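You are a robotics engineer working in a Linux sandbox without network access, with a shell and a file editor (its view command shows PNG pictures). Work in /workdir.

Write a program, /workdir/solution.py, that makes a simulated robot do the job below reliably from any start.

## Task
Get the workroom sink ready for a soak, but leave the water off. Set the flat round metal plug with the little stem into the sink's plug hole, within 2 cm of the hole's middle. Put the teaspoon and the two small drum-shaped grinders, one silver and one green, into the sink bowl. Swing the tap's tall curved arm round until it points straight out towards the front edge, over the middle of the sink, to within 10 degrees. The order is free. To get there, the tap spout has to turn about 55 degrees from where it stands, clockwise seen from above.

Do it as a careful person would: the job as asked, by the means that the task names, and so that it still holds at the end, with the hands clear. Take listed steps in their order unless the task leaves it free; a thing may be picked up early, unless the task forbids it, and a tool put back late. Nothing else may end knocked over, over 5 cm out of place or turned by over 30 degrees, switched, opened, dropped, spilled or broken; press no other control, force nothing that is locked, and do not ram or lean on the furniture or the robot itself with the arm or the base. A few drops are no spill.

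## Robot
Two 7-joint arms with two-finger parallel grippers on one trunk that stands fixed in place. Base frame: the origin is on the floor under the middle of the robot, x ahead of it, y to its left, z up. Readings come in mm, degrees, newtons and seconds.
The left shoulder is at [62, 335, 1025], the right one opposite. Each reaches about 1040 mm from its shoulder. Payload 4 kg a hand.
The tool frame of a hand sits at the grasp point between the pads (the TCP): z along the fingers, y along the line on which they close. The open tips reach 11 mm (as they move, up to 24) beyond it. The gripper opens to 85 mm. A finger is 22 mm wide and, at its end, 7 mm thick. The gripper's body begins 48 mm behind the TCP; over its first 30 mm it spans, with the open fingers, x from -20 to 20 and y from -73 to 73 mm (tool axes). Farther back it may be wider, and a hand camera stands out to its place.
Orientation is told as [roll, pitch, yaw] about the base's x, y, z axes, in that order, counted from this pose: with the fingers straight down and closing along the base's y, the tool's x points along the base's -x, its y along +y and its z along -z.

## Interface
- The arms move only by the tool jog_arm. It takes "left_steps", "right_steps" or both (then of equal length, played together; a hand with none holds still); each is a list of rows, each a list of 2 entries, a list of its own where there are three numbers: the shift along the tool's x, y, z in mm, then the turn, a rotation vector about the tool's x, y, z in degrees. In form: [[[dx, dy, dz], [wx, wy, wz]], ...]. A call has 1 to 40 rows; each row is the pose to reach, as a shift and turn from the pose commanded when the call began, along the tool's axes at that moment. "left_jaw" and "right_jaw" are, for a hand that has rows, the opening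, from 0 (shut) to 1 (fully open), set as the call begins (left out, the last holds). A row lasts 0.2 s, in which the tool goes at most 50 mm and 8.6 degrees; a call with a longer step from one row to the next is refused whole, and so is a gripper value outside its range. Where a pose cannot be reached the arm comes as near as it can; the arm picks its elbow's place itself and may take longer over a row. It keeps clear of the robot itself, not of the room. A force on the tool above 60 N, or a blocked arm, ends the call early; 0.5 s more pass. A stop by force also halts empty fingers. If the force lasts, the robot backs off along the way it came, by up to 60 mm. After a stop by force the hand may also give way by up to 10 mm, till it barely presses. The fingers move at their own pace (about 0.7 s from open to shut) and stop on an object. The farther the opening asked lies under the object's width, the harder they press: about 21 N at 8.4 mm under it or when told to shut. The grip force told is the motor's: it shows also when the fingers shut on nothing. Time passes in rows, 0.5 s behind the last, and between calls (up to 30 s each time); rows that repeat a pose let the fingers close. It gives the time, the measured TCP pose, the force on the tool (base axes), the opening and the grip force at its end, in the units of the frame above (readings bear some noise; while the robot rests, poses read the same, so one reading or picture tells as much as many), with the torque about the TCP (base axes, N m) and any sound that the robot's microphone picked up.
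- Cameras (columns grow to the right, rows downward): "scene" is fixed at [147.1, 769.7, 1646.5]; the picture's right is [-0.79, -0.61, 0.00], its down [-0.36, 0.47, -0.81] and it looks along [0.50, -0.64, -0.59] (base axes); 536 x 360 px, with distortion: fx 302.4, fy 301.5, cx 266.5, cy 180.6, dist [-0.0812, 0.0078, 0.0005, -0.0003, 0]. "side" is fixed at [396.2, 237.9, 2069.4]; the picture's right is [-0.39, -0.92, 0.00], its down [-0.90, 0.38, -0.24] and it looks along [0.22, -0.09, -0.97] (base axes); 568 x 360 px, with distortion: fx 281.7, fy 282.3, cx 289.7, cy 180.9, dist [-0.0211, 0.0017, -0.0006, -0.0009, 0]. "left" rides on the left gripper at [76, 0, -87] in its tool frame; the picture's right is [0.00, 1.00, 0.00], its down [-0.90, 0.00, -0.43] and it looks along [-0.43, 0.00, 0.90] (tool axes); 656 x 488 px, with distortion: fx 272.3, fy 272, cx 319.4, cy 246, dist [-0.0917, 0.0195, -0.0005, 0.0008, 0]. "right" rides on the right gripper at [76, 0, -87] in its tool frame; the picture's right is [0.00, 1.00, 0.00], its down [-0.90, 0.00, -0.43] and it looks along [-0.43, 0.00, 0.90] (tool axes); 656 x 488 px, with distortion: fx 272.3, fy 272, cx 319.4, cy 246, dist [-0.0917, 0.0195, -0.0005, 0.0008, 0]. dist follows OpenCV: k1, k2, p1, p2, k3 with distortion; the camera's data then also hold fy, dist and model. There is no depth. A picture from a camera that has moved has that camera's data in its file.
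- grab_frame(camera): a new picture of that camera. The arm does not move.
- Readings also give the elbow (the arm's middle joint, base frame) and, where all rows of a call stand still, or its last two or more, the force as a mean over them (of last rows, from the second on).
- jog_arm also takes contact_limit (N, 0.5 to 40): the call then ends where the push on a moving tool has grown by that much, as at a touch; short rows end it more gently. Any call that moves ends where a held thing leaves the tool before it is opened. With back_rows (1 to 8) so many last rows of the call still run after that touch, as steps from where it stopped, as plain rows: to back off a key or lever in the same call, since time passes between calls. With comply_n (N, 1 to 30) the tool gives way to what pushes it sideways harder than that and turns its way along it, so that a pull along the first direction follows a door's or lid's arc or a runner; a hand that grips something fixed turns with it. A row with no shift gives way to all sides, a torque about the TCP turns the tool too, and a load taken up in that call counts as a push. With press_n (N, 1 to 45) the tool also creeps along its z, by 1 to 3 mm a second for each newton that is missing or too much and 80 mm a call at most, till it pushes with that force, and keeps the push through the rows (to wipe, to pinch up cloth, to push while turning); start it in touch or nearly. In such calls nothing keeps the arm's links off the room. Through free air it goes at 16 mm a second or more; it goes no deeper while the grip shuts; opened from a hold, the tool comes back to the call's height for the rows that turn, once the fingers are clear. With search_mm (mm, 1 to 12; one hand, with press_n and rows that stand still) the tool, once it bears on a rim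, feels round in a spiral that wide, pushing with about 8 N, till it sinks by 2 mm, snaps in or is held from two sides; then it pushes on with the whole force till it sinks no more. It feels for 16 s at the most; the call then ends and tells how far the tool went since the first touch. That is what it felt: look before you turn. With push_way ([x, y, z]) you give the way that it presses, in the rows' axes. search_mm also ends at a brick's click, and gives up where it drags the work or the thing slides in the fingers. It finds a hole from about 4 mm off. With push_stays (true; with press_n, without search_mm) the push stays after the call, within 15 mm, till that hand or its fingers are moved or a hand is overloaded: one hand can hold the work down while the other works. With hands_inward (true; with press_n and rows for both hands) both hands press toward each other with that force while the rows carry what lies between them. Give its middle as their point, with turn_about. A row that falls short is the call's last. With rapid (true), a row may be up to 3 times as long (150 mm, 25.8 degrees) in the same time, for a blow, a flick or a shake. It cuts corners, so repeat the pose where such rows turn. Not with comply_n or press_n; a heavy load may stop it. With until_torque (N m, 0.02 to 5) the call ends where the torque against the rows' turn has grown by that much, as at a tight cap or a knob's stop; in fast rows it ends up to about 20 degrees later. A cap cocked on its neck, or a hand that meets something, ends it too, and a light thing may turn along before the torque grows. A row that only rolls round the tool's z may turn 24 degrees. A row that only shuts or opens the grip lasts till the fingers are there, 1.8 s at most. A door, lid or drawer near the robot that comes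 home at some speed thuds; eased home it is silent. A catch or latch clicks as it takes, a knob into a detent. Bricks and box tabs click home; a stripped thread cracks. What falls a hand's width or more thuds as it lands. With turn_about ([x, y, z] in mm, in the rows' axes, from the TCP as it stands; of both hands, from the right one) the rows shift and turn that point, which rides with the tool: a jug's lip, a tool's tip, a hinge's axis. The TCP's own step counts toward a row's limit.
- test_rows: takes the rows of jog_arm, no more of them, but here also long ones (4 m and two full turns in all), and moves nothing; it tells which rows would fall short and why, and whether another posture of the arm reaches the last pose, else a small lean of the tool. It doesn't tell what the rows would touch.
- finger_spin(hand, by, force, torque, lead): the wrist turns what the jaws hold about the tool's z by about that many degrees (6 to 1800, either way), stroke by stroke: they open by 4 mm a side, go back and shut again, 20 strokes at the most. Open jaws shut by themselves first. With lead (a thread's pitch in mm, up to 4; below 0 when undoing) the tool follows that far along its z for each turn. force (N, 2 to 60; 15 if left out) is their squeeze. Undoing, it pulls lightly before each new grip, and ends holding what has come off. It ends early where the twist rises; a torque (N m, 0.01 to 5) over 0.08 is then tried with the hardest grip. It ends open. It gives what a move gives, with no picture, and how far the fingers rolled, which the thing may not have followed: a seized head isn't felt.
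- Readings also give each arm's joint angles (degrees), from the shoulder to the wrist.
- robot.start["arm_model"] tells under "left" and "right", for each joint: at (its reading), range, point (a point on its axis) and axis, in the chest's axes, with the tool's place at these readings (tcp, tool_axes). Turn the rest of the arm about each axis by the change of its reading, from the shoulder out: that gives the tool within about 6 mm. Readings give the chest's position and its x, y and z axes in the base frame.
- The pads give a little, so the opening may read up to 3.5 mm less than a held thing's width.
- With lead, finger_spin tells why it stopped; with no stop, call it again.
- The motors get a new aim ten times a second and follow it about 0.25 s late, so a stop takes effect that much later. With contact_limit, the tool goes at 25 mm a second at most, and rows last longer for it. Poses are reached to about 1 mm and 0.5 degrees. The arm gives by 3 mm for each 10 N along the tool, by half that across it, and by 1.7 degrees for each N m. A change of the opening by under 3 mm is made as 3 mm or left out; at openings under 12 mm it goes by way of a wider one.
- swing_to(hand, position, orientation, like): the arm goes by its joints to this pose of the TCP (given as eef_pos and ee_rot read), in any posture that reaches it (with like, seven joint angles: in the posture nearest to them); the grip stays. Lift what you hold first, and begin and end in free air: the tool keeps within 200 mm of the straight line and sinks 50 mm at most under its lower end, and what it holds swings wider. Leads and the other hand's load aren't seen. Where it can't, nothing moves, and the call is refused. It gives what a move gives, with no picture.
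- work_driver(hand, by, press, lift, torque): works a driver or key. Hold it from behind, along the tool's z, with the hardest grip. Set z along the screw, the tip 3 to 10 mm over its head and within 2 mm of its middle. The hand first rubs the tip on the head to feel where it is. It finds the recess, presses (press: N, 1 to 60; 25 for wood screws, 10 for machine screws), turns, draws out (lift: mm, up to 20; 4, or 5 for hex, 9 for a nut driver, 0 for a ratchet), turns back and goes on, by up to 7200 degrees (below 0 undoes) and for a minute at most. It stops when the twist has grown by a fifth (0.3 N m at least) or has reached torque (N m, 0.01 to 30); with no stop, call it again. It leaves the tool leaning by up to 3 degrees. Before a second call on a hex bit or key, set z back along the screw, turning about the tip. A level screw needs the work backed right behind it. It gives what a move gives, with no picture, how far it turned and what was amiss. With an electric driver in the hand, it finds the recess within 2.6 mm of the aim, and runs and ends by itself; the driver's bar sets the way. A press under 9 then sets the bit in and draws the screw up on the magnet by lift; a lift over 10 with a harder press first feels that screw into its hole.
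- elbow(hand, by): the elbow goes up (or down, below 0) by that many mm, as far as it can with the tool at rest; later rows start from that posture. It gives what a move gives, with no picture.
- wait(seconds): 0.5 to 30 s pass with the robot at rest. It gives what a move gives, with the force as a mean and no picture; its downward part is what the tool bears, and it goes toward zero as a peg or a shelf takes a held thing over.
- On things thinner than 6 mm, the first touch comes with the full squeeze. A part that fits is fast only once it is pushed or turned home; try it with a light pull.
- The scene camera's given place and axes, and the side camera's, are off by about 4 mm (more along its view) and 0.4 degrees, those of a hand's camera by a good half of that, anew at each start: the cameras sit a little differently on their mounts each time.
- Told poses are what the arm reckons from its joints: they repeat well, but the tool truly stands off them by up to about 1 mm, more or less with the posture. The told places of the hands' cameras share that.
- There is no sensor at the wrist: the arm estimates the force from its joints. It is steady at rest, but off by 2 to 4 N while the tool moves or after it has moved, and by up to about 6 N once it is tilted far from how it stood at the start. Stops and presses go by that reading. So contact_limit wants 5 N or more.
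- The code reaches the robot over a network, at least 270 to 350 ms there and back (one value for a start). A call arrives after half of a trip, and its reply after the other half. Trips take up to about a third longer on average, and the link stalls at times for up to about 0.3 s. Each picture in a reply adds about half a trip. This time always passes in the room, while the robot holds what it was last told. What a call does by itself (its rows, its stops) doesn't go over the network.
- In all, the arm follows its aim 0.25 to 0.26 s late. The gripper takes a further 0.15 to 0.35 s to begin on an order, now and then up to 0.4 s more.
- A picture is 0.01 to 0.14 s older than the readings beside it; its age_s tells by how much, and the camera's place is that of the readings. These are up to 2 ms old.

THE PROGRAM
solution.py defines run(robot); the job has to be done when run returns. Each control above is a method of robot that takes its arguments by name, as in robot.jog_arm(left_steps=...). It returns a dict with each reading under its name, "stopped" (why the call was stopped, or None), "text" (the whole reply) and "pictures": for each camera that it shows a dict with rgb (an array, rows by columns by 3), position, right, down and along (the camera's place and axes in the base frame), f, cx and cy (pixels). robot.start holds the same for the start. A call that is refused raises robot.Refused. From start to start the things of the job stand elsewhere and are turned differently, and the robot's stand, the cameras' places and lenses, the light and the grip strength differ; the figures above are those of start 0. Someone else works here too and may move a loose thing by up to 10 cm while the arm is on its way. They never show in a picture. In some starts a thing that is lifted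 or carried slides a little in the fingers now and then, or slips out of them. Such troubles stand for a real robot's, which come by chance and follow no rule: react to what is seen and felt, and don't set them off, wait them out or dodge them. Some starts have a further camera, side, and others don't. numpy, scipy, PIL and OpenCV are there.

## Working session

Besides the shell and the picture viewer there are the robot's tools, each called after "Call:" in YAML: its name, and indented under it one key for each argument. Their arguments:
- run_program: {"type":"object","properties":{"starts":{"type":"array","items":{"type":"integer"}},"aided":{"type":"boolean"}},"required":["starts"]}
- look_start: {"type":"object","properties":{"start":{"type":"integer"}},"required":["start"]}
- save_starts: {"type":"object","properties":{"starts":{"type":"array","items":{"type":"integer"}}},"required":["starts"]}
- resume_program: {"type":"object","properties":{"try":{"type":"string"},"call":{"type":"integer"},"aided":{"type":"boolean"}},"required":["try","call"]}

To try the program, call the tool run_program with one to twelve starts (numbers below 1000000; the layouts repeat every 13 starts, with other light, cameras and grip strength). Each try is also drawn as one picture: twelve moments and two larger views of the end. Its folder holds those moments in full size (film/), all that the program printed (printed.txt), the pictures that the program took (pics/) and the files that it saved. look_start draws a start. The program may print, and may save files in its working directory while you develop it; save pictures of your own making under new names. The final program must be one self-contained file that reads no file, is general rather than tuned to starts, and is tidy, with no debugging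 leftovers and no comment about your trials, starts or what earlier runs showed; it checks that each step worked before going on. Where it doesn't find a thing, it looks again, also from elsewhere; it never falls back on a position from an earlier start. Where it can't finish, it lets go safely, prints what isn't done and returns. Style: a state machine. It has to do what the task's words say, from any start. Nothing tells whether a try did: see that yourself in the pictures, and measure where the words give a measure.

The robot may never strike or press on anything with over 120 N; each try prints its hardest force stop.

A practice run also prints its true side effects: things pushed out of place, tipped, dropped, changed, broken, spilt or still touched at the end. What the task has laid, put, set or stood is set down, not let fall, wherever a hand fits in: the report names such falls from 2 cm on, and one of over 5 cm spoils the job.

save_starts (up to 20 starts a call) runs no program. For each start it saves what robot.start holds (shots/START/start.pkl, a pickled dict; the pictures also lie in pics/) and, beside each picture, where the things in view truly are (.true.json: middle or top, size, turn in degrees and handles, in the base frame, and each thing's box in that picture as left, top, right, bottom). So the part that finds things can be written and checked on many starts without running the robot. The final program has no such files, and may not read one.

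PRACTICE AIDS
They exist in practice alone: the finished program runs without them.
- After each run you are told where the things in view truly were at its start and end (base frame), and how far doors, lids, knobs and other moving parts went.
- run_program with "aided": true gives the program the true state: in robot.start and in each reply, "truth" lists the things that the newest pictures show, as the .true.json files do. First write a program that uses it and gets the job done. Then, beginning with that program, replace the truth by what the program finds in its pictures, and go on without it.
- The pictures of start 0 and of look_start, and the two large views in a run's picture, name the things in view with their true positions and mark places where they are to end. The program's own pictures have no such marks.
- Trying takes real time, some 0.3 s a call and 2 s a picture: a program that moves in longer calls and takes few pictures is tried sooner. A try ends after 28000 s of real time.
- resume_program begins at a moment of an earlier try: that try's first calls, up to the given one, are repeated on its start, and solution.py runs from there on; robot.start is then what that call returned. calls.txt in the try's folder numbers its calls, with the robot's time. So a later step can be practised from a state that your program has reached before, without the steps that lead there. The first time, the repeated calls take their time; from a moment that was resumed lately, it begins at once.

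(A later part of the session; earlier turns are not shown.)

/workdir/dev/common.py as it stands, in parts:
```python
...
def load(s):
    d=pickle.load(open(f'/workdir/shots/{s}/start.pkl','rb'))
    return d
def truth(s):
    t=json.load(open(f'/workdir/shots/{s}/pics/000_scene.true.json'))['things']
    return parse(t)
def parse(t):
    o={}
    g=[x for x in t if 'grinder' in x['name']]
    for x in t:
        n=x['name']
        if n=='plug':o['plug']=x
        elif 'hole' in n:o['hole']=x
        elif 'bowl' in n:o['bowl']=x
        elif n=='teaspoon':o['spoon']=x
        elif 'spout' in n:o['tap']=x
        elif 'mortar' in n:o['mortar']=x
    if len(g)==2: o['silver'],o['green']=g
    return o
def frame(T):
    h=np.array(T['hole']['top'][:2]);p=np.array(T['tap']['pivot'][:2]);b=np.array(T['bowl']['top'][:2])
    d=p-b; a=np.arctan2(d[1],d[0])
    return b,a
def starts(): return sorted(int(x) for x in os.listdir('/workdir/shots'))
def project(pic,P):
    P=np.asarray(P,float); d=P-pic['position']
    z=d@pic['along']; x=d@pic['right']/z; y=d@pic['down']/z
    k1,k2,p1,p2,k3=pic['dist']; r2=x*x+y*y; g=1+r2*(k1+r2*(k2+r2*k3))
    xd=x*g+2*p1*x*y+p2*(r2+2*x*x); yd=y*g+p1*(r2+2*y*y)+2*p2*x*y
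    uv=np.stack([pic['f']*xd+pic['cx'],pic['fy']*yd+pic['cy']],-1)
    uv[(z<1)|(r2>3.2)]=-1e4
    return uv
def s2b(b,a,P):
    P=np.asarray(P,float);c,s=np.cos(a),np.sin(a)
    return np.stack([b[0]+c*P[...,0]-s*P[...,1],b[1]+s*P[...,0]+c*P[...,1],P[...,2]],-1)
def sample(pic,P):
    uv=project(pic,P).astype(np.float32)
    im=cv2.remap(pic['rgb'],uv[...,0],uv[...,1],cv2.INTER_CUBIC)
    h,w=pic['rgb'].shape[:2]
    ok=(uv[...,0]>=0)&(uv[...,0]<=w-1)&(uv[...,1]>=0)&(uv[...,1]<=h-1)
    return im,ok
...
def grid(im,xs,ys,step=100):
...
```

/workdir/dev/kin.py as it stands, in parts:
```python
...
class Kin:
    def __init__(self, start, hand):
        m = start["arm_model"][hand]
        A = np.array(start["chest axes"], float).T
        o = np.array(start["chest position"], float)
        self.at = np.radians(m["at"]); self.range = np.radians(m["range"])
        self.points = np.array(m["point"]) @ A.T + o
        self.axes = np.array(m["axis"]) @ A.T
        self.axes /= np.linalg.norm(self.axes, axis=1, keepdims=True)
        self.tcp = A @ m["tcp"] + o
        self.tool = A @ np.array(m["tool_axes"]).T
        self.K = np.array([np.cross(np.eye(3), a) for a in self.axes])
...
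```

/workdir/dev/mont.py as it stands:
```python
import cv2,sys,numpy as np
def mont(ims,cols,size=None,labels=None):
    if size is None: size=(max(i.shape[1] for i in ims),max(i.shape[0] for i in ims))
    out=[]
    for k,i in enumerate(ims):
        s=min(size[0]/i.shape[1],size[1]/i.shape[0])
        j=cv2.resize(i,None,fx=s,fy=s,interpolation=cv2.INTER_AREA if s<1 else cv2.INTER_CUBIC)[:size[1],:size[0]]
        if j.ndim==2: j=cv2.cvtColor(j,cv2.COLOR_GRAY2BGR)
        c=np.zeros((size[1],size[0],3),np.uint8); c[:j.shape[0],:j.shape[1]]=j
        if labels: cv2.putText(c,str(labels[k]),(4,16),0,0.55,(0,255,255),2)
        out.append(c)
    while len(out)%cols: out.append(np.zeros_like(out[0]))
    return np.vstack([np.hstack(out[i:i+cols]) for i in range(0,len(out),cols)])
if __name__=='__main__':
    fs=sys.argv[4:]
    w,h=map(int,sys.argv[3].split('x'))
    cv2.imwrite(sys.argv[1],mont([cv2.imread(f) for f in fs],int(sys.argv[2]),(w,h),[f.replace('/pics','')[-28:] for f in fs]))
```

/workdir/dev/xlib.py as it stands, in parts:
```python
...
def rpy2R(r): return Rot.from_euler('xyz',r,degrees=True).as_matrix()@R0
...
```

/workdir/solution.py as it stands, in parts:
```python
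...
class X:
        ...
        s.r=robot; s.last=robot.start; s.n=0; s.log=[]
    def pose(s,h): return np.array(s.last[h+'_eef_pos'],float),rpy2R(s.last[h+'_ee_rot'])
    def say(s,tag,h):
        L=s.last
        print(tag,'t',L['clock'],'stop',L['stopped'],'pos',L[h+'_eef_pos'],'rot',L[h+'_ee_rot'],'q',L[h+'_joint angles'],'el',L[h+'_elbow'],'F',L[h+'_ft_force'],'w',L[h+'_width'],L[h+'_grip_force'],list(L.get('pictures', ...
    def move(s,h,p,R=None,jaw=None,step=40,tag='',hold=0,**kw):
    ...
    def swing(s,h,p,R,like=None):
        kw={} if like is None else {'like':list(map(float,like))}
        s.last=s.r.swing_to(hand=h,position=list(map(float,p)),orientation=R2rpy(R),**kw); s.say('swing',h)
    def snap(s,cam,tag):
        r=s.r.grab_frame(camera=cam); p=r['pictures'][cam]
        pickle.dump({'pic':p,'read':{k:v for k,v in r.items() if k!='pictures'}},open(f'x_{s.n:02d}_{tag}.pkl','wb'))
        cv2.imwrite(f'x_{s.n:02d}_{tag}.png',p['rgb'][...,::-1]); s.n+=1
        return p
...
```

```bash
cd /workdir; grep -v "plug hole\|tap lever" runs/005_start0/printed.txt | sed -e 's/ q \[.*\] F/ F/' | cut -c1-230 | head -48; ls runs/005_start0/x*.png | xargs -n1 basename | tr '\n' ' '; python3 dev/mont.py /tmp/m1.png 3 600x446 runs/005_start0/x_{03,04,05,07,08,09,11,12,13,14,15,16}*.png
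```

```text
swing t 7.5 stop None pos [480.2, -399.9, 1149.8] rot [0.2, 15.1, -179.7] F [0.9, -0.8, -1.5] w 85.1 0.1 []
swing t 15.4 stop None pos [479.5, 380.4, 1150.0] rot [0.3, 15.0, 179.9] F [0.3, -0.5, 1.0] w 85.1 0.0 []
move  want [598.7 398.  981.1] t 17.5 stop None pos [599.3, 399.0, 981.5] rot [-0.4, 35.1, -175.0] F [-0.3, -0.5, 0.5] w 42.2 0.0 []
    T plug [633.0, 401.0, 923.0] 0 [910.0, 937.0] None
move  want [624.4 400.3 942.3] t 19.3 stop None pos [624.0, 400.2, 941.6] rot [-0.1, 34.8, -175.2] F [-2.1, -0.2, 1.6] w 42.2 0.0 []
    T plug [633.0, 401.0, 923.0] 0 [910.0, 937.0] None
move  want [624.4 400.3 942.3] t 21.3 stop None pos [624.4, 399.9, 943.1] rot [0.0, 34.9, -174.7] F [0.4, -0.3, 0.9] w 20.1 20.7 []
    T plug [633.0, 400.0, 923.0] 0 [910.0, 937.0] None
move  want [ 624.4  400.3 1042.3] t 23.2 stop None pos [623.8, 400.9, 1041.7] rot [0.0, 35.1, -175.1] F [-0.2, 1.1, -1.3] w 20.1 21.0 []
    T plug [632.0, 401.0, 1022.0] 0 [1008.0, 1035.0] None
move  want [ 760  170 1080] t 25.4 stop None pos [760.1, 169.8, 1081.0] rot [-0.3, 35.4, 179.9] F [-0.2, -0.1, -0.3] w 20.1 20.7 []
    T plug [768.0, 169.0, 1061.0] 0 [1047.0, 1075.0] None
move  want [ 660 -120 1130] t 29.5 stop None pos [661.6, -121.5, 1130.6] rot [-178.2, 84.7, 86.6] F [-1.5, 0.1, -1.5] w 85.1 0.0 []
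move  want [ 765   70 1030] t 32.3 stop stopped in row 6 (right hand): the arm was blocked; the commanded pose is now the measured one pos [763.3, 61.9, 1046.3] rot [174.8, 74.9, 83.1] F [-1.3, 1.7, -1.5] w 85.1 0.1 []
move  want [ 660 -120 1130] t 35.6 stop None pos [660.2, -120.4, 1129.4] rot [-177.5, 85.0, 87.2] F [-1.5, 1.8, -3.4] w 85.1 0.0 []
move  want [ 700  170 1080] t 38.7 stop None pos [708.3, 169.3, 1079.6] rot [-3.7, 4.6, 102.8] F [0.4, 1.1, 0.7] w 20.1 21.1 []
move  want [ 700  170 1080] t 44.1 stop None pos [703.5, 170.6, 1078.9] rot [-1.8, 4.1, 129.4] F [-1.0, 1.5, 0.0] w 20.1 21.4 []
move  want [ 760  170 1080] t 47.4 stop None pos [759.4, 170.3, 1080.7] rot [-0.2, 35.1, -179.9] F [0.0, 0.5, -0.9] w 20.1 20.9 []
move  want [ 480 -400 1150] t 51.3 stop None pos [481.4, -400.2, 1150.9] rot [0.0, 15.1, 180.0] F [-0.7, -1.0, -0.2] w 85.1 0.0 []
move  want [ 802.   61. 1000.] t 52.9 stop None pos [802.2, 61.7, 1000.1] rot [-0.1, 35.2, 160.2] F [-0.1, 1.4, 1.1] w 20.1 20.8 []
move  want [864.  39. 810.] t 55.5 stop None pos [863.2, 38.5, 809.6] rot [0.0, 34.9, 159.8] F [-1.4, 0.9, -0.2] w 20.1 21.1 []
    T plug [870.0, 36.0, 785.0] 6 [767.0, 803.0] None
move set want [864.  39. 740.] t 58.6 stop stopped in row 2 (left hand): the force on the tool changed by as much as was asked; the commanded pose now lies on the row's line, as far along as the tool got pos [864.6, 38.8, 777.7] r
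clock: 58.6
    T plug [871.0, 36.0, 754.0] 0 [740.0, 767.0] None
move  want [864.6  38.8 777.7] t 61.0 stop None pos [863.9, 38.6, 778.8] rot [0.0, 35.0, 160.3] F [-0.1, -1.3, 1.7] w 43.2 0.1 []
    T plug [871.0, 36.0, 754.0] 0 [740.0, 768.0] None
move  want [821.5  54.5 843.2] t 62.2 stop None pos [821.3, 55.4, 843.5] rot [-0.1, 34.8, 159.7] F [-0.1, 0.1, 0.8] w 43.2 0.1 []
    T plug [871.0, 36.0, 754.0] 0 [740.0, 768.0] None
move  want [ 802.   61. 1000.] t 64.3 stop None pos [801.6, 60.6, 1000.7] rot [0.1, 35.0, 160.2] F [-1.7, -1.2, 0.8] w 43.2 0.0 []
move  want [ 600  300 1100] t 67.4 stop None pos [600.3, 301.1, 1099.8] rot [0.4, 20.1, -179.8] F [-0.2, -0.1, 2.1] w 43.2 0.1 []
move  want [ 878.3 -182.7 1156.1] t 71.0 stop None pos [878.1, -183.4, 1156.1] rot [-0.3, 75.1, -145.4] F [-1.0, -0.7, -4.1] w 85.1 0.1 []
move  want [ 973.2 -116.2 1125. ] t 73.9 stop None pos [972.7, -116.8, 1124.8] rot [-0.3, 75.1, -145.3] F [-1.5, -0.6, -2.7] w 85.1 0.0 []
move  want [ 973.2 -116.2 1125. ] t 77.1 stop None pos [973.5, -116.7, 1125.0] rot [0.2, 74.9, -144.9] F [-1.5, -2.7, -3.3] w 22.4 20.3 []
    T tap spout [1034.0, -23.0, 1182.0] None None 55.0
move 45 want [ 947.2  -95.7 1125. ] t 79.2 stop None pos [947.5, -95.4, 1125.2] rot [0.4, 74.9, -149.8] F [-1.7, -3.2, -2.7] w 22.4 20.9 []
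[0.48, -0.21, -0.09]
    T tap spout [1023.0, -14.0, 1182.0] None None 44.7
move 35 want [ 925.1  -71.1 1125. ] t 81.6 stop None pos [924.4, -69.9, 1125.1] rot [-0.2, 75.1, -154.9] F [-1.1, -2.1, -3.5] w 22.4 20.9 []
[0.42, -0.38, 0.17]
    T tap spout [1014.0, -3.0, 1182.0] None None 34.4
move 25 want [ 907.6  -43.  1125. ] t 83.2 stop None pos [907.9, -44.1, 1125.3] rot [-0.1, 74.7, -160.3] F [-0.1, -0.7, -2.5] w 22.4 20.9 []
[0.45, -0.14, -0.17]
    T tap spout [1007.0, 7.0, 1182.0] None None 25.2
move 15 want [ 895.2  -12.2 1125. ] t 84.9 stop None pos [895.2, -13.0, 1125.2] rot [0.0, 75.3, -165.1] F [-0.1, -2.4, -1.0] w 22.4 20.9 []
[0.37, -0.14, -0.11]
    T tap spout [1002.0, 20.0, 1182.0] None None 15.0
move 5 want [ 888.4   20.2 1125. ] t 86.5 stop None pos [888.1, 20.7, 1124.9] rot [-0.1, 74.9, -170.2] F [-1.2, -2.3, -2.1] w 22.4 20.7 []
x_00_plug60.png x_01_grip.png x_02_held.png x_03_lside.png x_04_plugside.png x_05_lfront.png x_06_held2.png x_07_lside2.png x_08_hole260.png x_09_hole50.png x_10_set.png x_11_done.png x_12_done260.png x_13_tap120.png x_14_tap0.png x_15_tapgrip.png x_16_tapdone.png 
```

View /tmp/m1.png

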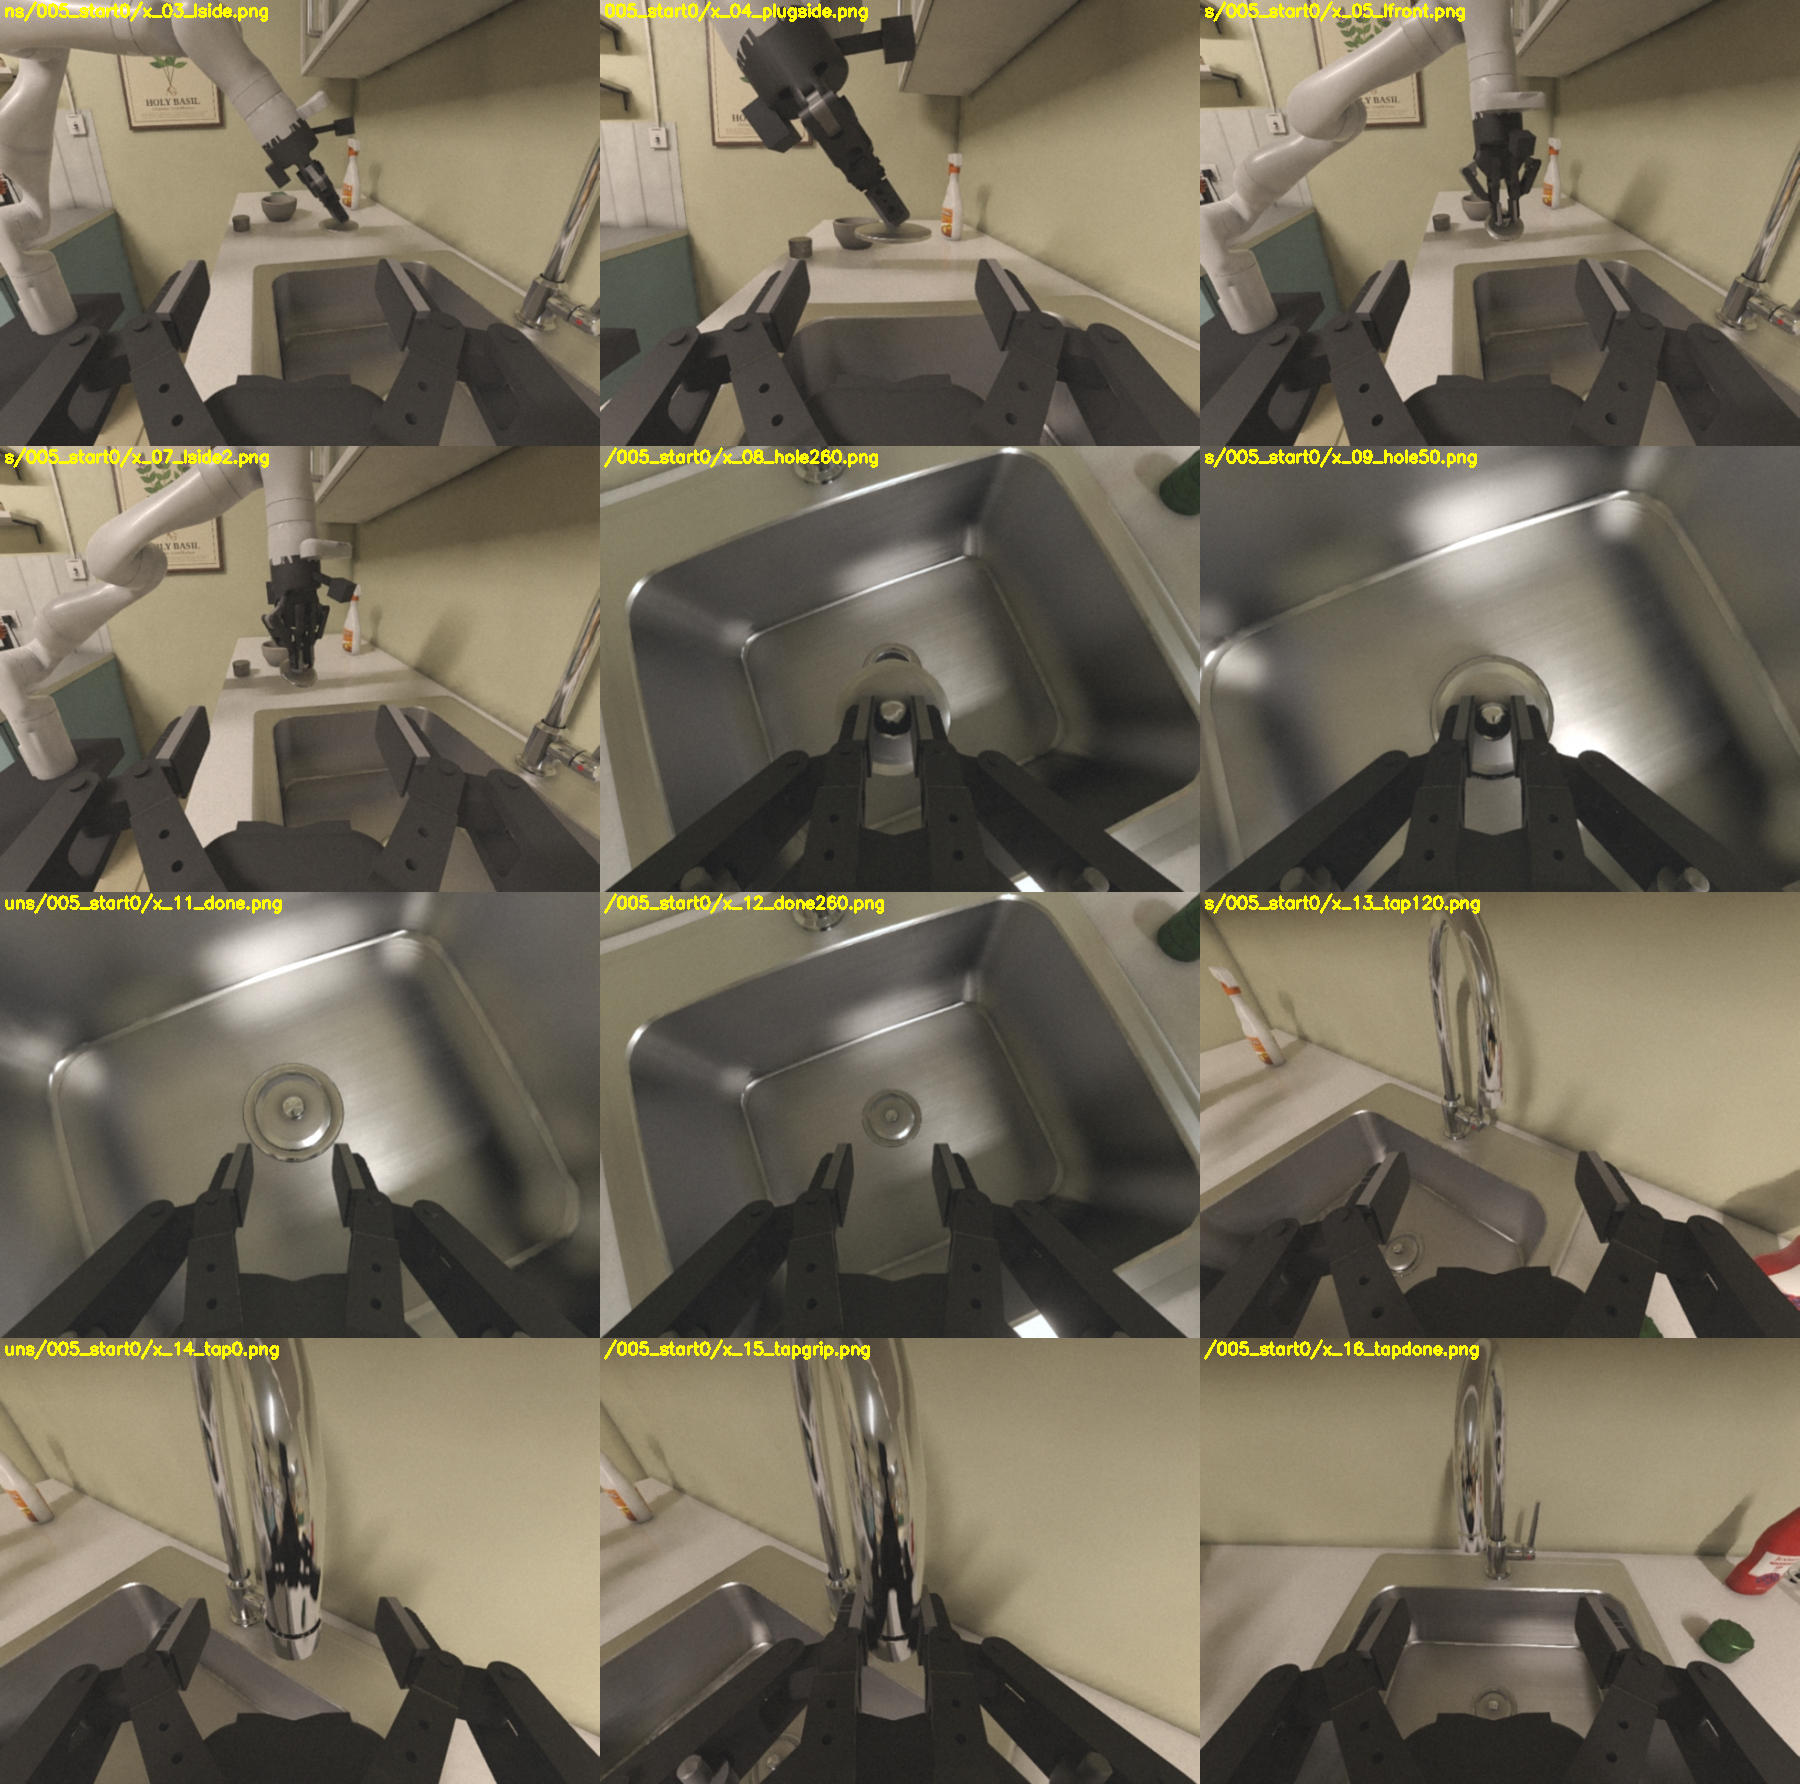

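```bash
cd /workdir/dev; cat > t2.py <<'E'
from common import *
from xlib import *
ims=[]
for f,p,r,plane in [('x_03_lside',[760.1,169.8,1081.0],[-0.3,35.4,179.9],'x'),('x_04_plugside',[760.1,169.8,1081.0],[-0.3,35.4,179.9],'x'),('x_05_lfront',[708.3,169.3,1079.6],[-3.7,4.6,102.8],'y')]:
    pic=pickle.load(open(f'../runs/005_start0/{f}.pkl','rb'))['pic']
    R=rpy2R(r); xs=np.arange(-120,140,0.5); zs=np.arange(-360,70,0.5)
    Xx,Z=np.meshgrid(xs,zs)
    L=np.stack([Xx,0*Xx,Z] if plane=='x' else [0*Xx,Xx,Z],-1)
    im,ok=sample(pic,L@R.T+p)
    im=(255*(im/255.)**0.6).astype(np.uint8)
    ims.append(grid(im[...,::-1],xs,zs,20).copy())
cv2.imwrite('/tmp/m1.png',np.hstack(ims))
E
python3 t2.py
```

```text
(no output)
```

View /tmp/m1.png

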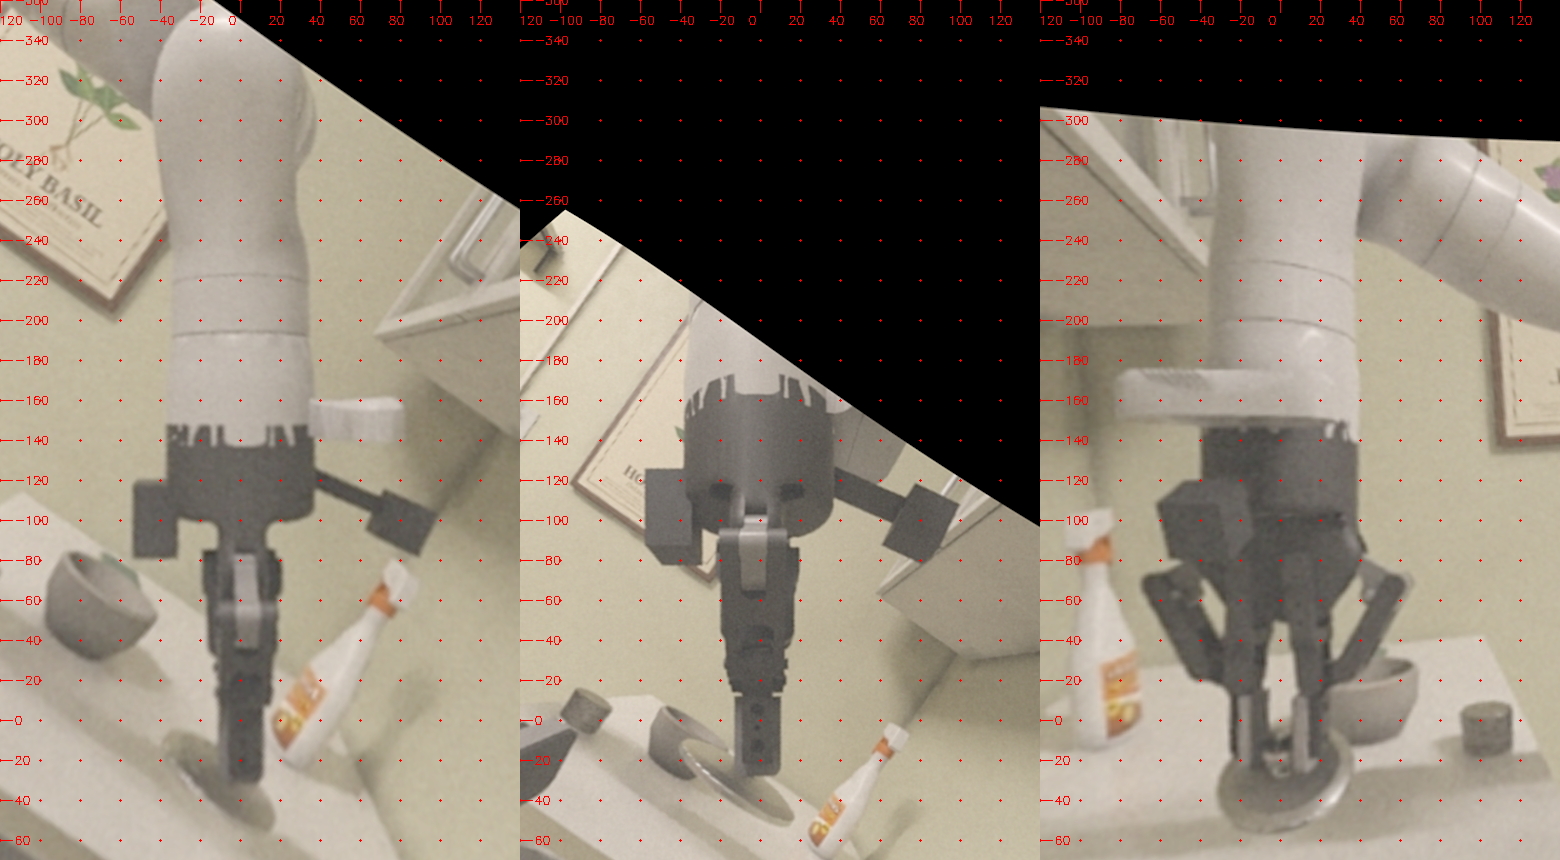

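```bash
cd /workdir/dev; cat > p_sink.py <<'E'
from common import *
import time,sys
from scipy import ndimage
def rrect(u0,u1,hv,r,step=4):
    pts=[];ns=[]
    c=complex((u0+u1)/2,0);hu=(u1-u0)/2
    for t in np.arange(-hu+r,hu-r,step):
        for s in(1,-1): pts.append(c+t+1j*s*hv);ns.append(1j*s)
    for t in np.arange(-hv+r,hv-r,step):
        for s in(1,-1): pts.append(c+s*hu+1j*t);ns.append(s)
    for a in np.arange(0.01,2*np.pi,step/r):
        n=np.exp(1j*a);pts.append(c+np.sign(n.real)*(hu-r)+1j*np.sign(n.imag)*(hv-r)+r*n);ns.append(n)
    return np.array(pts),np.array(ns)
def field(pic,xs,ys,z,floor):
    X,Y=np.meshgrid(xs,ys,indexing='ij');G=np.stack([X,Y,np.full_like(X,z)],-1)
    uv=project(pic,G).astype(np.float32)
    t=cv2.GaussianBlur(np.log(pic['rgb'].astype(np.float32)+12),(0,0),0.8)
    im=cv2.remap(t,uv[...,0],uv[...,1],cv2.INTER_LINEAR)
    h,w=t.shape[:2]
    ok=(uv[...,0]>=0)&(uv[...,0]<=w-1)&(uv[...,1]>=0)&(uv[...,1]<=h-1)
    ok=ndimage.binary_erosion(ok,iterations=2)
    g=(cv2.Sobel(im,-1,0,1)+1j*cv2.Sobel(im,-1,1,0))/8
    f=(g*g).mean(-1)
    return f/(abs(f)+floor**2)*ok,ok
def match(f,pts,ns,cell):
    r=int(abs(pts).max()/cell)+2
    K=np.zeros((2*r+1,2*r+1),complex)
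    np.add.at(K,(np.rint(pts.real/cell).astype(int)+r,np.rint(pts.imag/cell).astype(int)+r),ns*ns/len(ns))
    return sum(cv2.filter2D(a.astype(np.float32),-1,b.astype(np.float32),borderType=cv2.BORDER_CONSTANT) for a,b in((f.real,K.real),(f.imag,K.imag)))
a=rrect(-220,283,267,18);b=rrect(-184,184,228,45)
P=np.r_[a[0],b[0]];N=np.r_[a[1],b[1]]
for s in starts():
    d=load(s);T=truth(s);c,an=frame(T);t0=time.time()
    out=[]
    for cam in ('scene','side'):
        xs=np.arange(-200,1600,8.);ys=np.arange(-1400,1400,8.)
        f,ok=field(d['pictures'][cam],xs,ys,912,0.02)
        yaws=np.radians(np.arange(-80,81,2))
        S=np.array([match(f,P*np.exp(1j*y),N*np.exp(1j*y),8) for y in yaws])
        k,i,j=np.unravel_index(S.argmax(),S.shape);best=S.max()
        S[max(0,k-5):k+6,max(0,i-4):i+5,max(0,j-4):j+5]=0
        out.append('%s %.2f (2nd %.2f) err %4.0f %4.0f %4.1f'%(cam,best,S.max(),xs[i]-c[0],ys[j]-c[1],np.degrees(yaws[k]-an)))
    print(s,' | '.join(out),'%.1fs'%(time.time()-t0))
E
python3 p_sink.py
```

```text
0 scene 0.83 (2nd 0.54) err    6   13  0.1 | side 0.86 (2nd 0.57) err   -2   -3  0.1 0.9s
1 scene 0.78 (2nd 0.53) err    3  -27 -1.8 | side 0.85 (2nd 0.60) err    3    5  0.2 0.9s
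2 scene 0.83 (2nd 0.55) err    2    9 -1.0 | side 0.61 (2nd 0.43) err   -6    1  1.0 0.9s
3 scene 0.83 (2nd 0.52) err    1    9 -1.5 | side 0.83 (2nd 0.61) err    1    9  0.5 0.9s
4 scene 0.81 (2nd 0.55) err    3   13 -0.6 | side 0.83 (2nd 0.57) err   -5    5 -0.6 0.8s
5 scene 0.82 (2nd 0.54) err   -6  -15 -0.2 | side 0.80 (2nd 0.64) err   -6    1 -0.2 0.9s
6 scene 0.79 (2nd 0.56) err   -3    8  0.5 | side 0.84 (2nd 0.58) err    5    8  0.5 0.9s
7 scene 0.84 (2nd 0.56) err   17    7 -1.4 | side 0.73 (2nd 0.54) err    9    7  0.6 0.9s
8 scene 0.84 (2nd 0.52) err   -5   11  0.7 | side 0.85 (2nd 0.55) err    3   -5  0.7 0.8s
9 scene 0.82 (2nd 0.60) err   -1   -1 -0.6 | side 0.84 (2nd 0.60) err   -9    7 -0.6 0.8s
10 scene 0.81 (2nd 0.57) err    8   -2  1.3 | side 0.83 (2nd 0.57) err    0    6 -0.7 0.8s
11 scene 0.86 (2nd 0.58) err   -4   14 -1.1 | side 0.85 (2nd 0.59) err   -4    6  0.9 0.8s
12 scene 0.81 (2nd 0.52) err   -3   10 -0.8 | side 0.85 (2nd 0.59) err    5    2  1.2 0.8s
13 scene 0.87 (2nd 0.59) err    6   -3  0.1 | side 0.80 (2nd 0.59) err   -2  -11  0.1 0.8s
14 scene 0.53 (2nd 0.34) err    3   13  0.2 | side 0.89 (2nd 0.62) err    3    5  0.2 0.8s
15 scene 0.81 (2nd 0.53) err   -6    1  1.0 | side 0.80 (2nd 0.53) err    2   -7  1.0 0.8s
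16 scene 0.80 (2nd 0.56) err    1    1 -1.5 | side 0.84 (2nd 0.56) err    1    1  0.5 0.8s
17 scene 0.84 (2nd 0.55) err    3   -3 -0.6 | side 0.83 (2nd 0.57) err   -5    5 -0.6 0.8s
18 scene 0.85 (2nd 0.57) err    2    9 -0.2 | side 0.87 (2nd 0.59) err   -6    1 -0.2 0.8s
19 scene 0.82 (2nd 0.56) err    5    8  0.5 | side 0.83 (2nd 0.58) err   -3    0  0.5 0.8s
```

```bash
cd /workdir/dev; cat > t3.py <<'E'
from common import *
from mont import mont
T=truth(0);b,a=frame(T)
ims=[]
def rect(f,c,z,yaw,hw,hh,cell=0.3):
    pic=pickle.load(open(f,'rb'))['pic']
    xs=np.arange(-hw,hw,cell);ys=np.arange(-hh,hh,cell);X,Y=np.meshgrid(xs,ys)
    im,ok=sample(pic,s2b(c,np.radians(yaw),np.stack([X,Y,0*X+z],-1)))
    im=im[...,::-1].copy()
    for x in range(-int(hw)//10*10+10,int(hw),10):
        for y in range(-int(hh)//10*10+10,int(hh),10):
            cv2.circle(im,(int((x+hw)/cell),int((y+hh)/cell)),2 if x*y==0 else 1,(0,0,255),-1)
    return im
r='../runs/003_start0/'
ims=[rect(r+'x_12_spoon150.pkl',[715,-418],917,173,90,45),rect(r+'x_13_spoon70.pkl',[761,-382],917,172,90,45),rect(r+'x_08_hole120.pkl',[872,36],740,0,90,45),
rect(r+'x_01_plug60.pkl',[633,401],913,0,90,45),rect(r+'x_06_silver70.pkl',[560,537],952,0,90,45),rect(r+'x_15_green70.pkl',[921,-316],952,0,90,45),
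rect(r+'x_02_plug70t55.pkl',[633,401],933,0,90,45),rect(r+'x_02_plug70t55.pkl',[633,401],913,0,90,45),rect('../runs/005_start0/x_11_done.pkl',[871,36],743,0,90,45)]
cv2.imwrite('/tmp/m1.png',mont(ims,3))
E
python3 t3.py
```

```text
(no output)
```

View /tmp/m1.png

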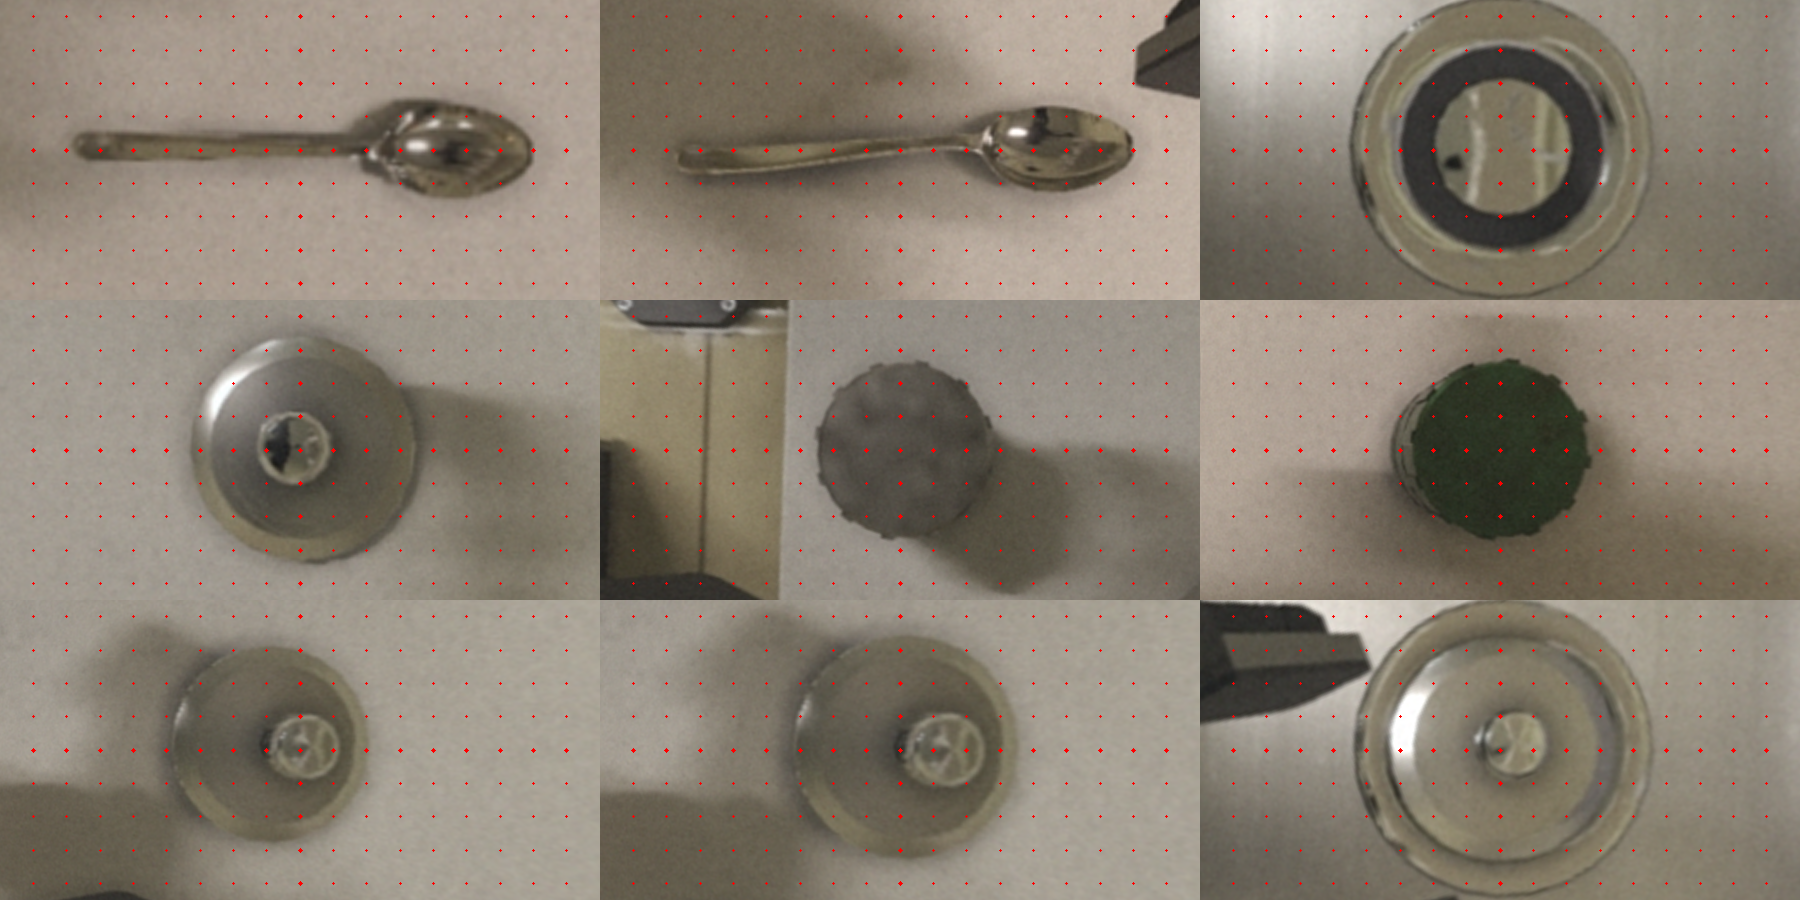

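```bash
cd /workdir; cat > dev/main.py <<'E'
"""Gets the sink ready for a soak: plug in the drain, grinders and teaspoon in
the bowl, spout over the middle, water left off.

All planning is done in the sink's frame, which is measured first: u points to
the wall, v to the left, z up, and the origin lies under the middle of the bowl.
Places on a level are complex numbers u + iv. A pose of a hand is the array
[u, v, z, heading, lean]: the fingers close along a level line and lean from the
vertical towards the heading, with the camera on top. Units are mm and degrees.
"""
from collections import namedtuple
from dataclasses import dataclass
from enum import Enum, auto

import cv2
import numpy as np
from scipy import ndimage
from scipy.spatial.transform import Rotation

# Dimensions of the built-in furniture.
COUNTER_Z, RIM_Z, BOWL_Z = 910.0, 914.0, 740.0
FRONT_U, WALL_U, COUNTER_HALF_LENGTH = -318.0, 305.0, 1050.0
CUPBOARD_U, CUPBOARD_Z = -25.0, 1440.0
PLATE = (31.5, 251.5, 267.0, 18.0)       # middle u, half depth, half width, corner radius
BOWL_MOUTH = (0.0, 184.0, 228.0, 45.0)
BOWL_FLOOR = (0.0, 171.0, 216.0, 40.0)
DRAIN = 30.0 + 0j
TAP, TAP_LEVER = 235.0 + 0j, 235.0 - 60j
SPOUT_REACH, SPOUT_RADIUS, SPOUT_ARCH_Z, SPOUT_END_Z = 190.0, 11.0, 1165.0, 1105.0
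SPOUT_TOLD_ANGLE = 55.0

PLUG_TOLERANCE, SPOUT_TOLERANCE = 12.0, 4.0
FULL_OPENING = 85.0
MAX_TRIES = 6


class Setback(Exception):
    """A step did not work out."""


# ------------------------------------------------------------------ geometry

def unit(degrees):
    return np.exp(1j * np.radians(degrees))


def wrap(degrees, period=360.0):
    return (degrees + period / 2) % period - period / 2


def stack(*columns):
    return np.stack(np.broadcast_arrays(*columns), -1).astype(float)


def at(place, z):
    return stack(np.real(place), np.imag(place), z)


def flat(points):
    return points[..., 0] + 1j * points[..., 1]


def norm(vectors):
    return np.linalg.norm(vectors, axis=-1)


def grid(low, high, cell):
    us, vs = np.arange(low.real, high.real + cell / 2, cell), np.arange(low.imag, high.imag + cell / 2, cell)
    return us[:, None] + 1j * vs


def inside(box, place):
    """Distance from the outline of a rounded rectangle, above 0 within it."""
    middle, half_u, half_v, radius = box
    du, dv = abs(np.real(place) - middle) - half_u + radius, abs(np.imag(place)) - half_v + radius
    return radius - np.hypot(np.maximum(du, 0), np.maximum(dv, 0)) - np.minimum(np.maximum(du, dv), 0)


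def attitude(poses):
    """The tool's axes, as columns."""
    ahead, lean = unit(poses[..., 3]), unit(poses[..., 4])
    return np.stack([at(ahead * lean.real, lean.imag), at(-1j * ahead, 0), at(ahead * lean.imag, -lean.real)], -1)


def shifted(poses, by):
    return np.concatenate([poses[..., :3] + by, poses[..., 3:]], -1)


def raised(poses, height):
    return shifted(poses, [0, 0, height])


def backed(poses, distance):
    return shifted(poses, -attitude(poses)[..., 2] * np.asarray(distance)[..., None])


def spout_end(angle):
    return TAP - SPOUT_REACH * unit(angle)


class Frame:
    """Where the sink's frame lies in the robot's base frame."""

    def __init__(self):
        self.origin, self.yaw = 0j, 0.0

    def move(self, place, turn):
        self.origin += place * unit(self.yaw)
        self.yaw += turn

    def to_base(self, points):
        return at(self.origin + flat(points) * unit(self.yaw), points[..., 2])

    def from_base(self, points):
        points = np.asarray(points, float)
        return at((flat(points) - self.origin) * unit(-self.yaw), points[..., 2])

    def pose_to_base(self, poses):
        return self.to_base(poses), attitude(poses + [0, 0, 0, self.yaw, 0])


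# -------------------------------------------------------------------- vision

Outline = namedtuple("Outline", "height points normals")
Match = namedtuple("Match", "score place turn")


def oval(height, half_length, half_width=None, middle=0.0):
    half_width = half_width or half_length
    spokes = unit(np.arange(0, 360, 3))
    normals = spokes.real * half_width + 1j * spokes.imag * half_length
    points = middle + spokes.real * half_length + 1j * spokes.imag * half_width
    return Outline(height, points, normals / abs(normals))


def rails(height, start, end, half_width):
    along = np.arange(start, end, 1.0)
    return Outline(height, np.r_[along + 1j * half_width, along - 1j * half_width], np.full(2 * len(along), 1j))


def rounded_box(height, box):
    middle, half_u, half_v, radius = box
    sides, ends = rails(height, radius - half_u, half_u - radius, half_v), rails(height, radius - half_v, half_v - radius, half_u)
    spokes = unit(np.arange(0.5, 360, 60 / radius))
    corners = np.sign(spokes.real) * (half_u - radius) + 1j * np.sign(spokes.imag) * (half_v - radius) + radius * spokes
    return Outline(height, middle + np.r_[sides.points, 1j * ends.points, corners],
                   np.r_[sides.normals, 1j * ends.normals, spokes])


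def joined(*outlines):
    return Outline(outlines[0].height, np.concatenate([o.points for o in outlines]),
                   np.concatenate([o.normals for o in outlines]))


SINK_SHAPE = [joined(rounded_box(2, PLATE), rounded_box(2, BOWL_MOUTH))]
DRAIN_SHAPE = [joined(oval(0, 45), oval(0, 30.5), oval(0, 20.3))]


def edge_field(image, weak):
    """Edges as complex numbers of twice their normal's angle (from the row axis);
    the size nears 1 for gradients well over `weak`."""
    gradient = (cv2.Sobel(image, -1, 0, 1) + 1j * cv2.Sobel(image, -1, 1, 0)) / 8
    field = (gradient ** 2).mean(-1)
    return field / (abs(field) + weak ** 2)


class View:
    """A calibrated picture that is read at points of the sink's frame."""

    def __init__(self, picture, frame, covered=()):
        self.camera, self.frame = picture, frame
        self.tone = cv2.GaussianBlur(np.log(picture["rgb"].astype(np.float32) + 12), (0, 0), 0.8)
        self.free = np.ones(self.tone.shape[:2], np.uint8)
        for corners in covered:
            cv2.fillConvexPoly(self.free, cv2.convexHull(self.pixels(corners).astype(np.int32)), 0)

    @property
    def eye(self):
        return self.frame.from_base(self.camera["position"])

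    def pixels(self, points):
        camera = self.camera
        rays = self.frame.to_base(points) - camera["position"]
        depth = np.maximum(rays @ camera["along"], 1e-3)
        x, y = np.clip(rays @ camera["right"] / depth, -4, 4), np.clip(rays @ camera["down"] / depth, -4, 4)
        k1, k2, p1, p2, k3 = camera.get("dist", [0] * 5)
        r2 = np.minimum(x * x + y * y, 2.5)
        gain = 1 + r2 * (k1 + r2 * (k2 + r2 * k3))
        column = camera["f"] * (x * gain + 2 * p1 * x * y + p2 * (r2 + 2 * x * x)) + camera["cx"]
        row = camera.get("fy", camera["f"]) * (y * gain + 2 * p2 * x * y + p1 * (r2 + 2 * y * y)) + camera["cy"]
        return np.stack([column, row], -1).astype(np.float32)

    def sample(self, points):
        """The log colours at a 2-D array of points, and which of them are in sight."""
        pixels = self.pixels(points)
        return (cv2.remap(self.tone, pixels, None, cv2.INTER_LINEAR, borderMode=cv2.BORDER_REPLICATE),
                cv2.remap(self.free, pixels, None, cv2.INTER_NEAREST) > 0)

    def edges(self, places, z):
        tone, seen = self.sample(at(places, z))
        return edge_field(tone, 0.02) * seen, seen.astype(np.float32)


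def correlate(image, kernel):
    return cv2.filter2D(np.float32(image), -1, np.float32(kernel), borderType=cv2.BORDER_CONSTANT)


def find(views, shape, level, around, span, cell, turns=(0.0,), allowed=None):
    """The best fit of a shape's outlines to the edges in the views, within span
    of a place. The score, up to 1, is that of the outline that fits worst."""
    size = max(abs(outline.points).max() for outline in shape) + 2 * cell
    places = grid(around - span - size * (1 + 1j), around + span + size * (1 + 1j), cell)
    reach, needed = int(size / cell), 0.8 * min(len(views), 2)
    scores = np.ones((len(turns),) + places.shape, np.float32)
    for outline in shape:
        edges, seen = map(sum, zip(*(view.edges(places, level + outline.height) for view in views)))
        for score, turn in zip(scores, turns):
            points = outline.points * unit(turn) / cell
            cells = (np.rint(points.real).astype(int) + reach, np.rint(points.imag).astype(int) + reach)
            kernel, count = np.zeros((2, 2 * reach + 1, 2 * reach + 1), complex)
            np.add.at(kernel, cells, (outline.normals * unit(turn)) ** 2 / len(points))
            np.add.at(count, cells, 1 / len(points))
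            fit = correlate(edges.real, kernel.real) + correlate(edges.imag, kernel.imag)
            np.minimum(score, fit / np.maximum(correlate(seen, count.real), needed), out=score)
    offset = places - around
    scores *= (abs(offset.real) <= span.real) & (abs(offset.imag) <= span.imag)
    if allowed:
        scores *= allowed(places)
    peak = np.unravel_index(scores.argmax(), scores.shape)
    near = tuple(slice(max(index - 3, 0), index + 4) for index in peak)
    weights = np.maximum(scores[near] - 0.85 * scores[peak], 0) + 1e-9
    return Match(float(scores[peak]), np.average(places[near[1:]], weights=weights.sum(0)),
                 np.average(np.asarray(turns)[near[0]], weights=weights.sum((1, 2))))


def greenness(views, places, z):
    """By how much green outweighs red and blue at the places, in log units."""
    total, count = np.zeros(places.shape), np.zeros(places.shape)
    for view in views:
        tone, seen = view.sample(at(places, z))
        total += (tone[..., 1] - np.maximum(tone[..., 0], tone[..., 2])) * seen
        count += seen
    return total / np.maximum(count, 1)


def find_spout(views):
    """The score and the angle at which the outer half of the spout's arch lies along edges."""
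    angles = np.arange(-90, 90.1, 0.5)
    bend = np.radians(np.arange(90, -1, -5))
    drop = np.arange(SPOUT_ARCH_Z - 5, SPOUT_END_Z, -5)
    out = np.r_[SPOUT_REACH / 2 * (1 + np.cos(bend)), np.full(len(drop), SPOUT_REACH)]
    line = at(TAP - out * unit(angles)[:, None], np.r_[SPOUT_ARCH_Z + SPOUT_REACH / 2 * np.sin(bend), drop])
    total, count = 0, 0
    for view in views:
        field = edge_field(view.tone, 0.02).astype(np.complex64)
        across = np.cross(np.gradient(line, axis=1), line - view.eye)
        across *= SPOUT_RADIUS / norm(across)[..., None]
        for share in (-0.9, -0.6, 0.6, 0.9):
            pixels = view.pixels(line + share * across)
            normals = flat(np.gradient(pixels, axis=1)).conj()
            edges = flat(cv2.remap(stack(field.real, field.imag), pixels, None, cv2.INTER_LINEAR))
            seen = cv2.remap(view.free, pixels, None, cv2.INTER_NEAREST)
            total = total + (seen * (edges * np.exp(-2j * np.angle(normals))).real).sum(1)
            count = count + seen.sum(1)
    scores = ndimage.gaussian_filter1d(total / np.maximum(count, 3 * len(out) * len(views)), 2)
    return float(scores.max()), float(angles[scores.argmax()])


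# -------------------------------------------------------------------- things

@dataclass(frozen=True)
class Kind:
    shape: list        # outlines over the level that it rests on
    spheres: tuple     # (distance along it, distance across it, height, radius) of its bulk
    widths: tuple      # range of the openings read while it is held
    opening: float     # of the fingers round it
    grip_height: float
    tip_height: float  # of the fingertips as they hold it
    max_skew: float    # between its length and the hand's heading; None if it is round


PLUG = Kind([oval(3, 34), oval(24, 10)],
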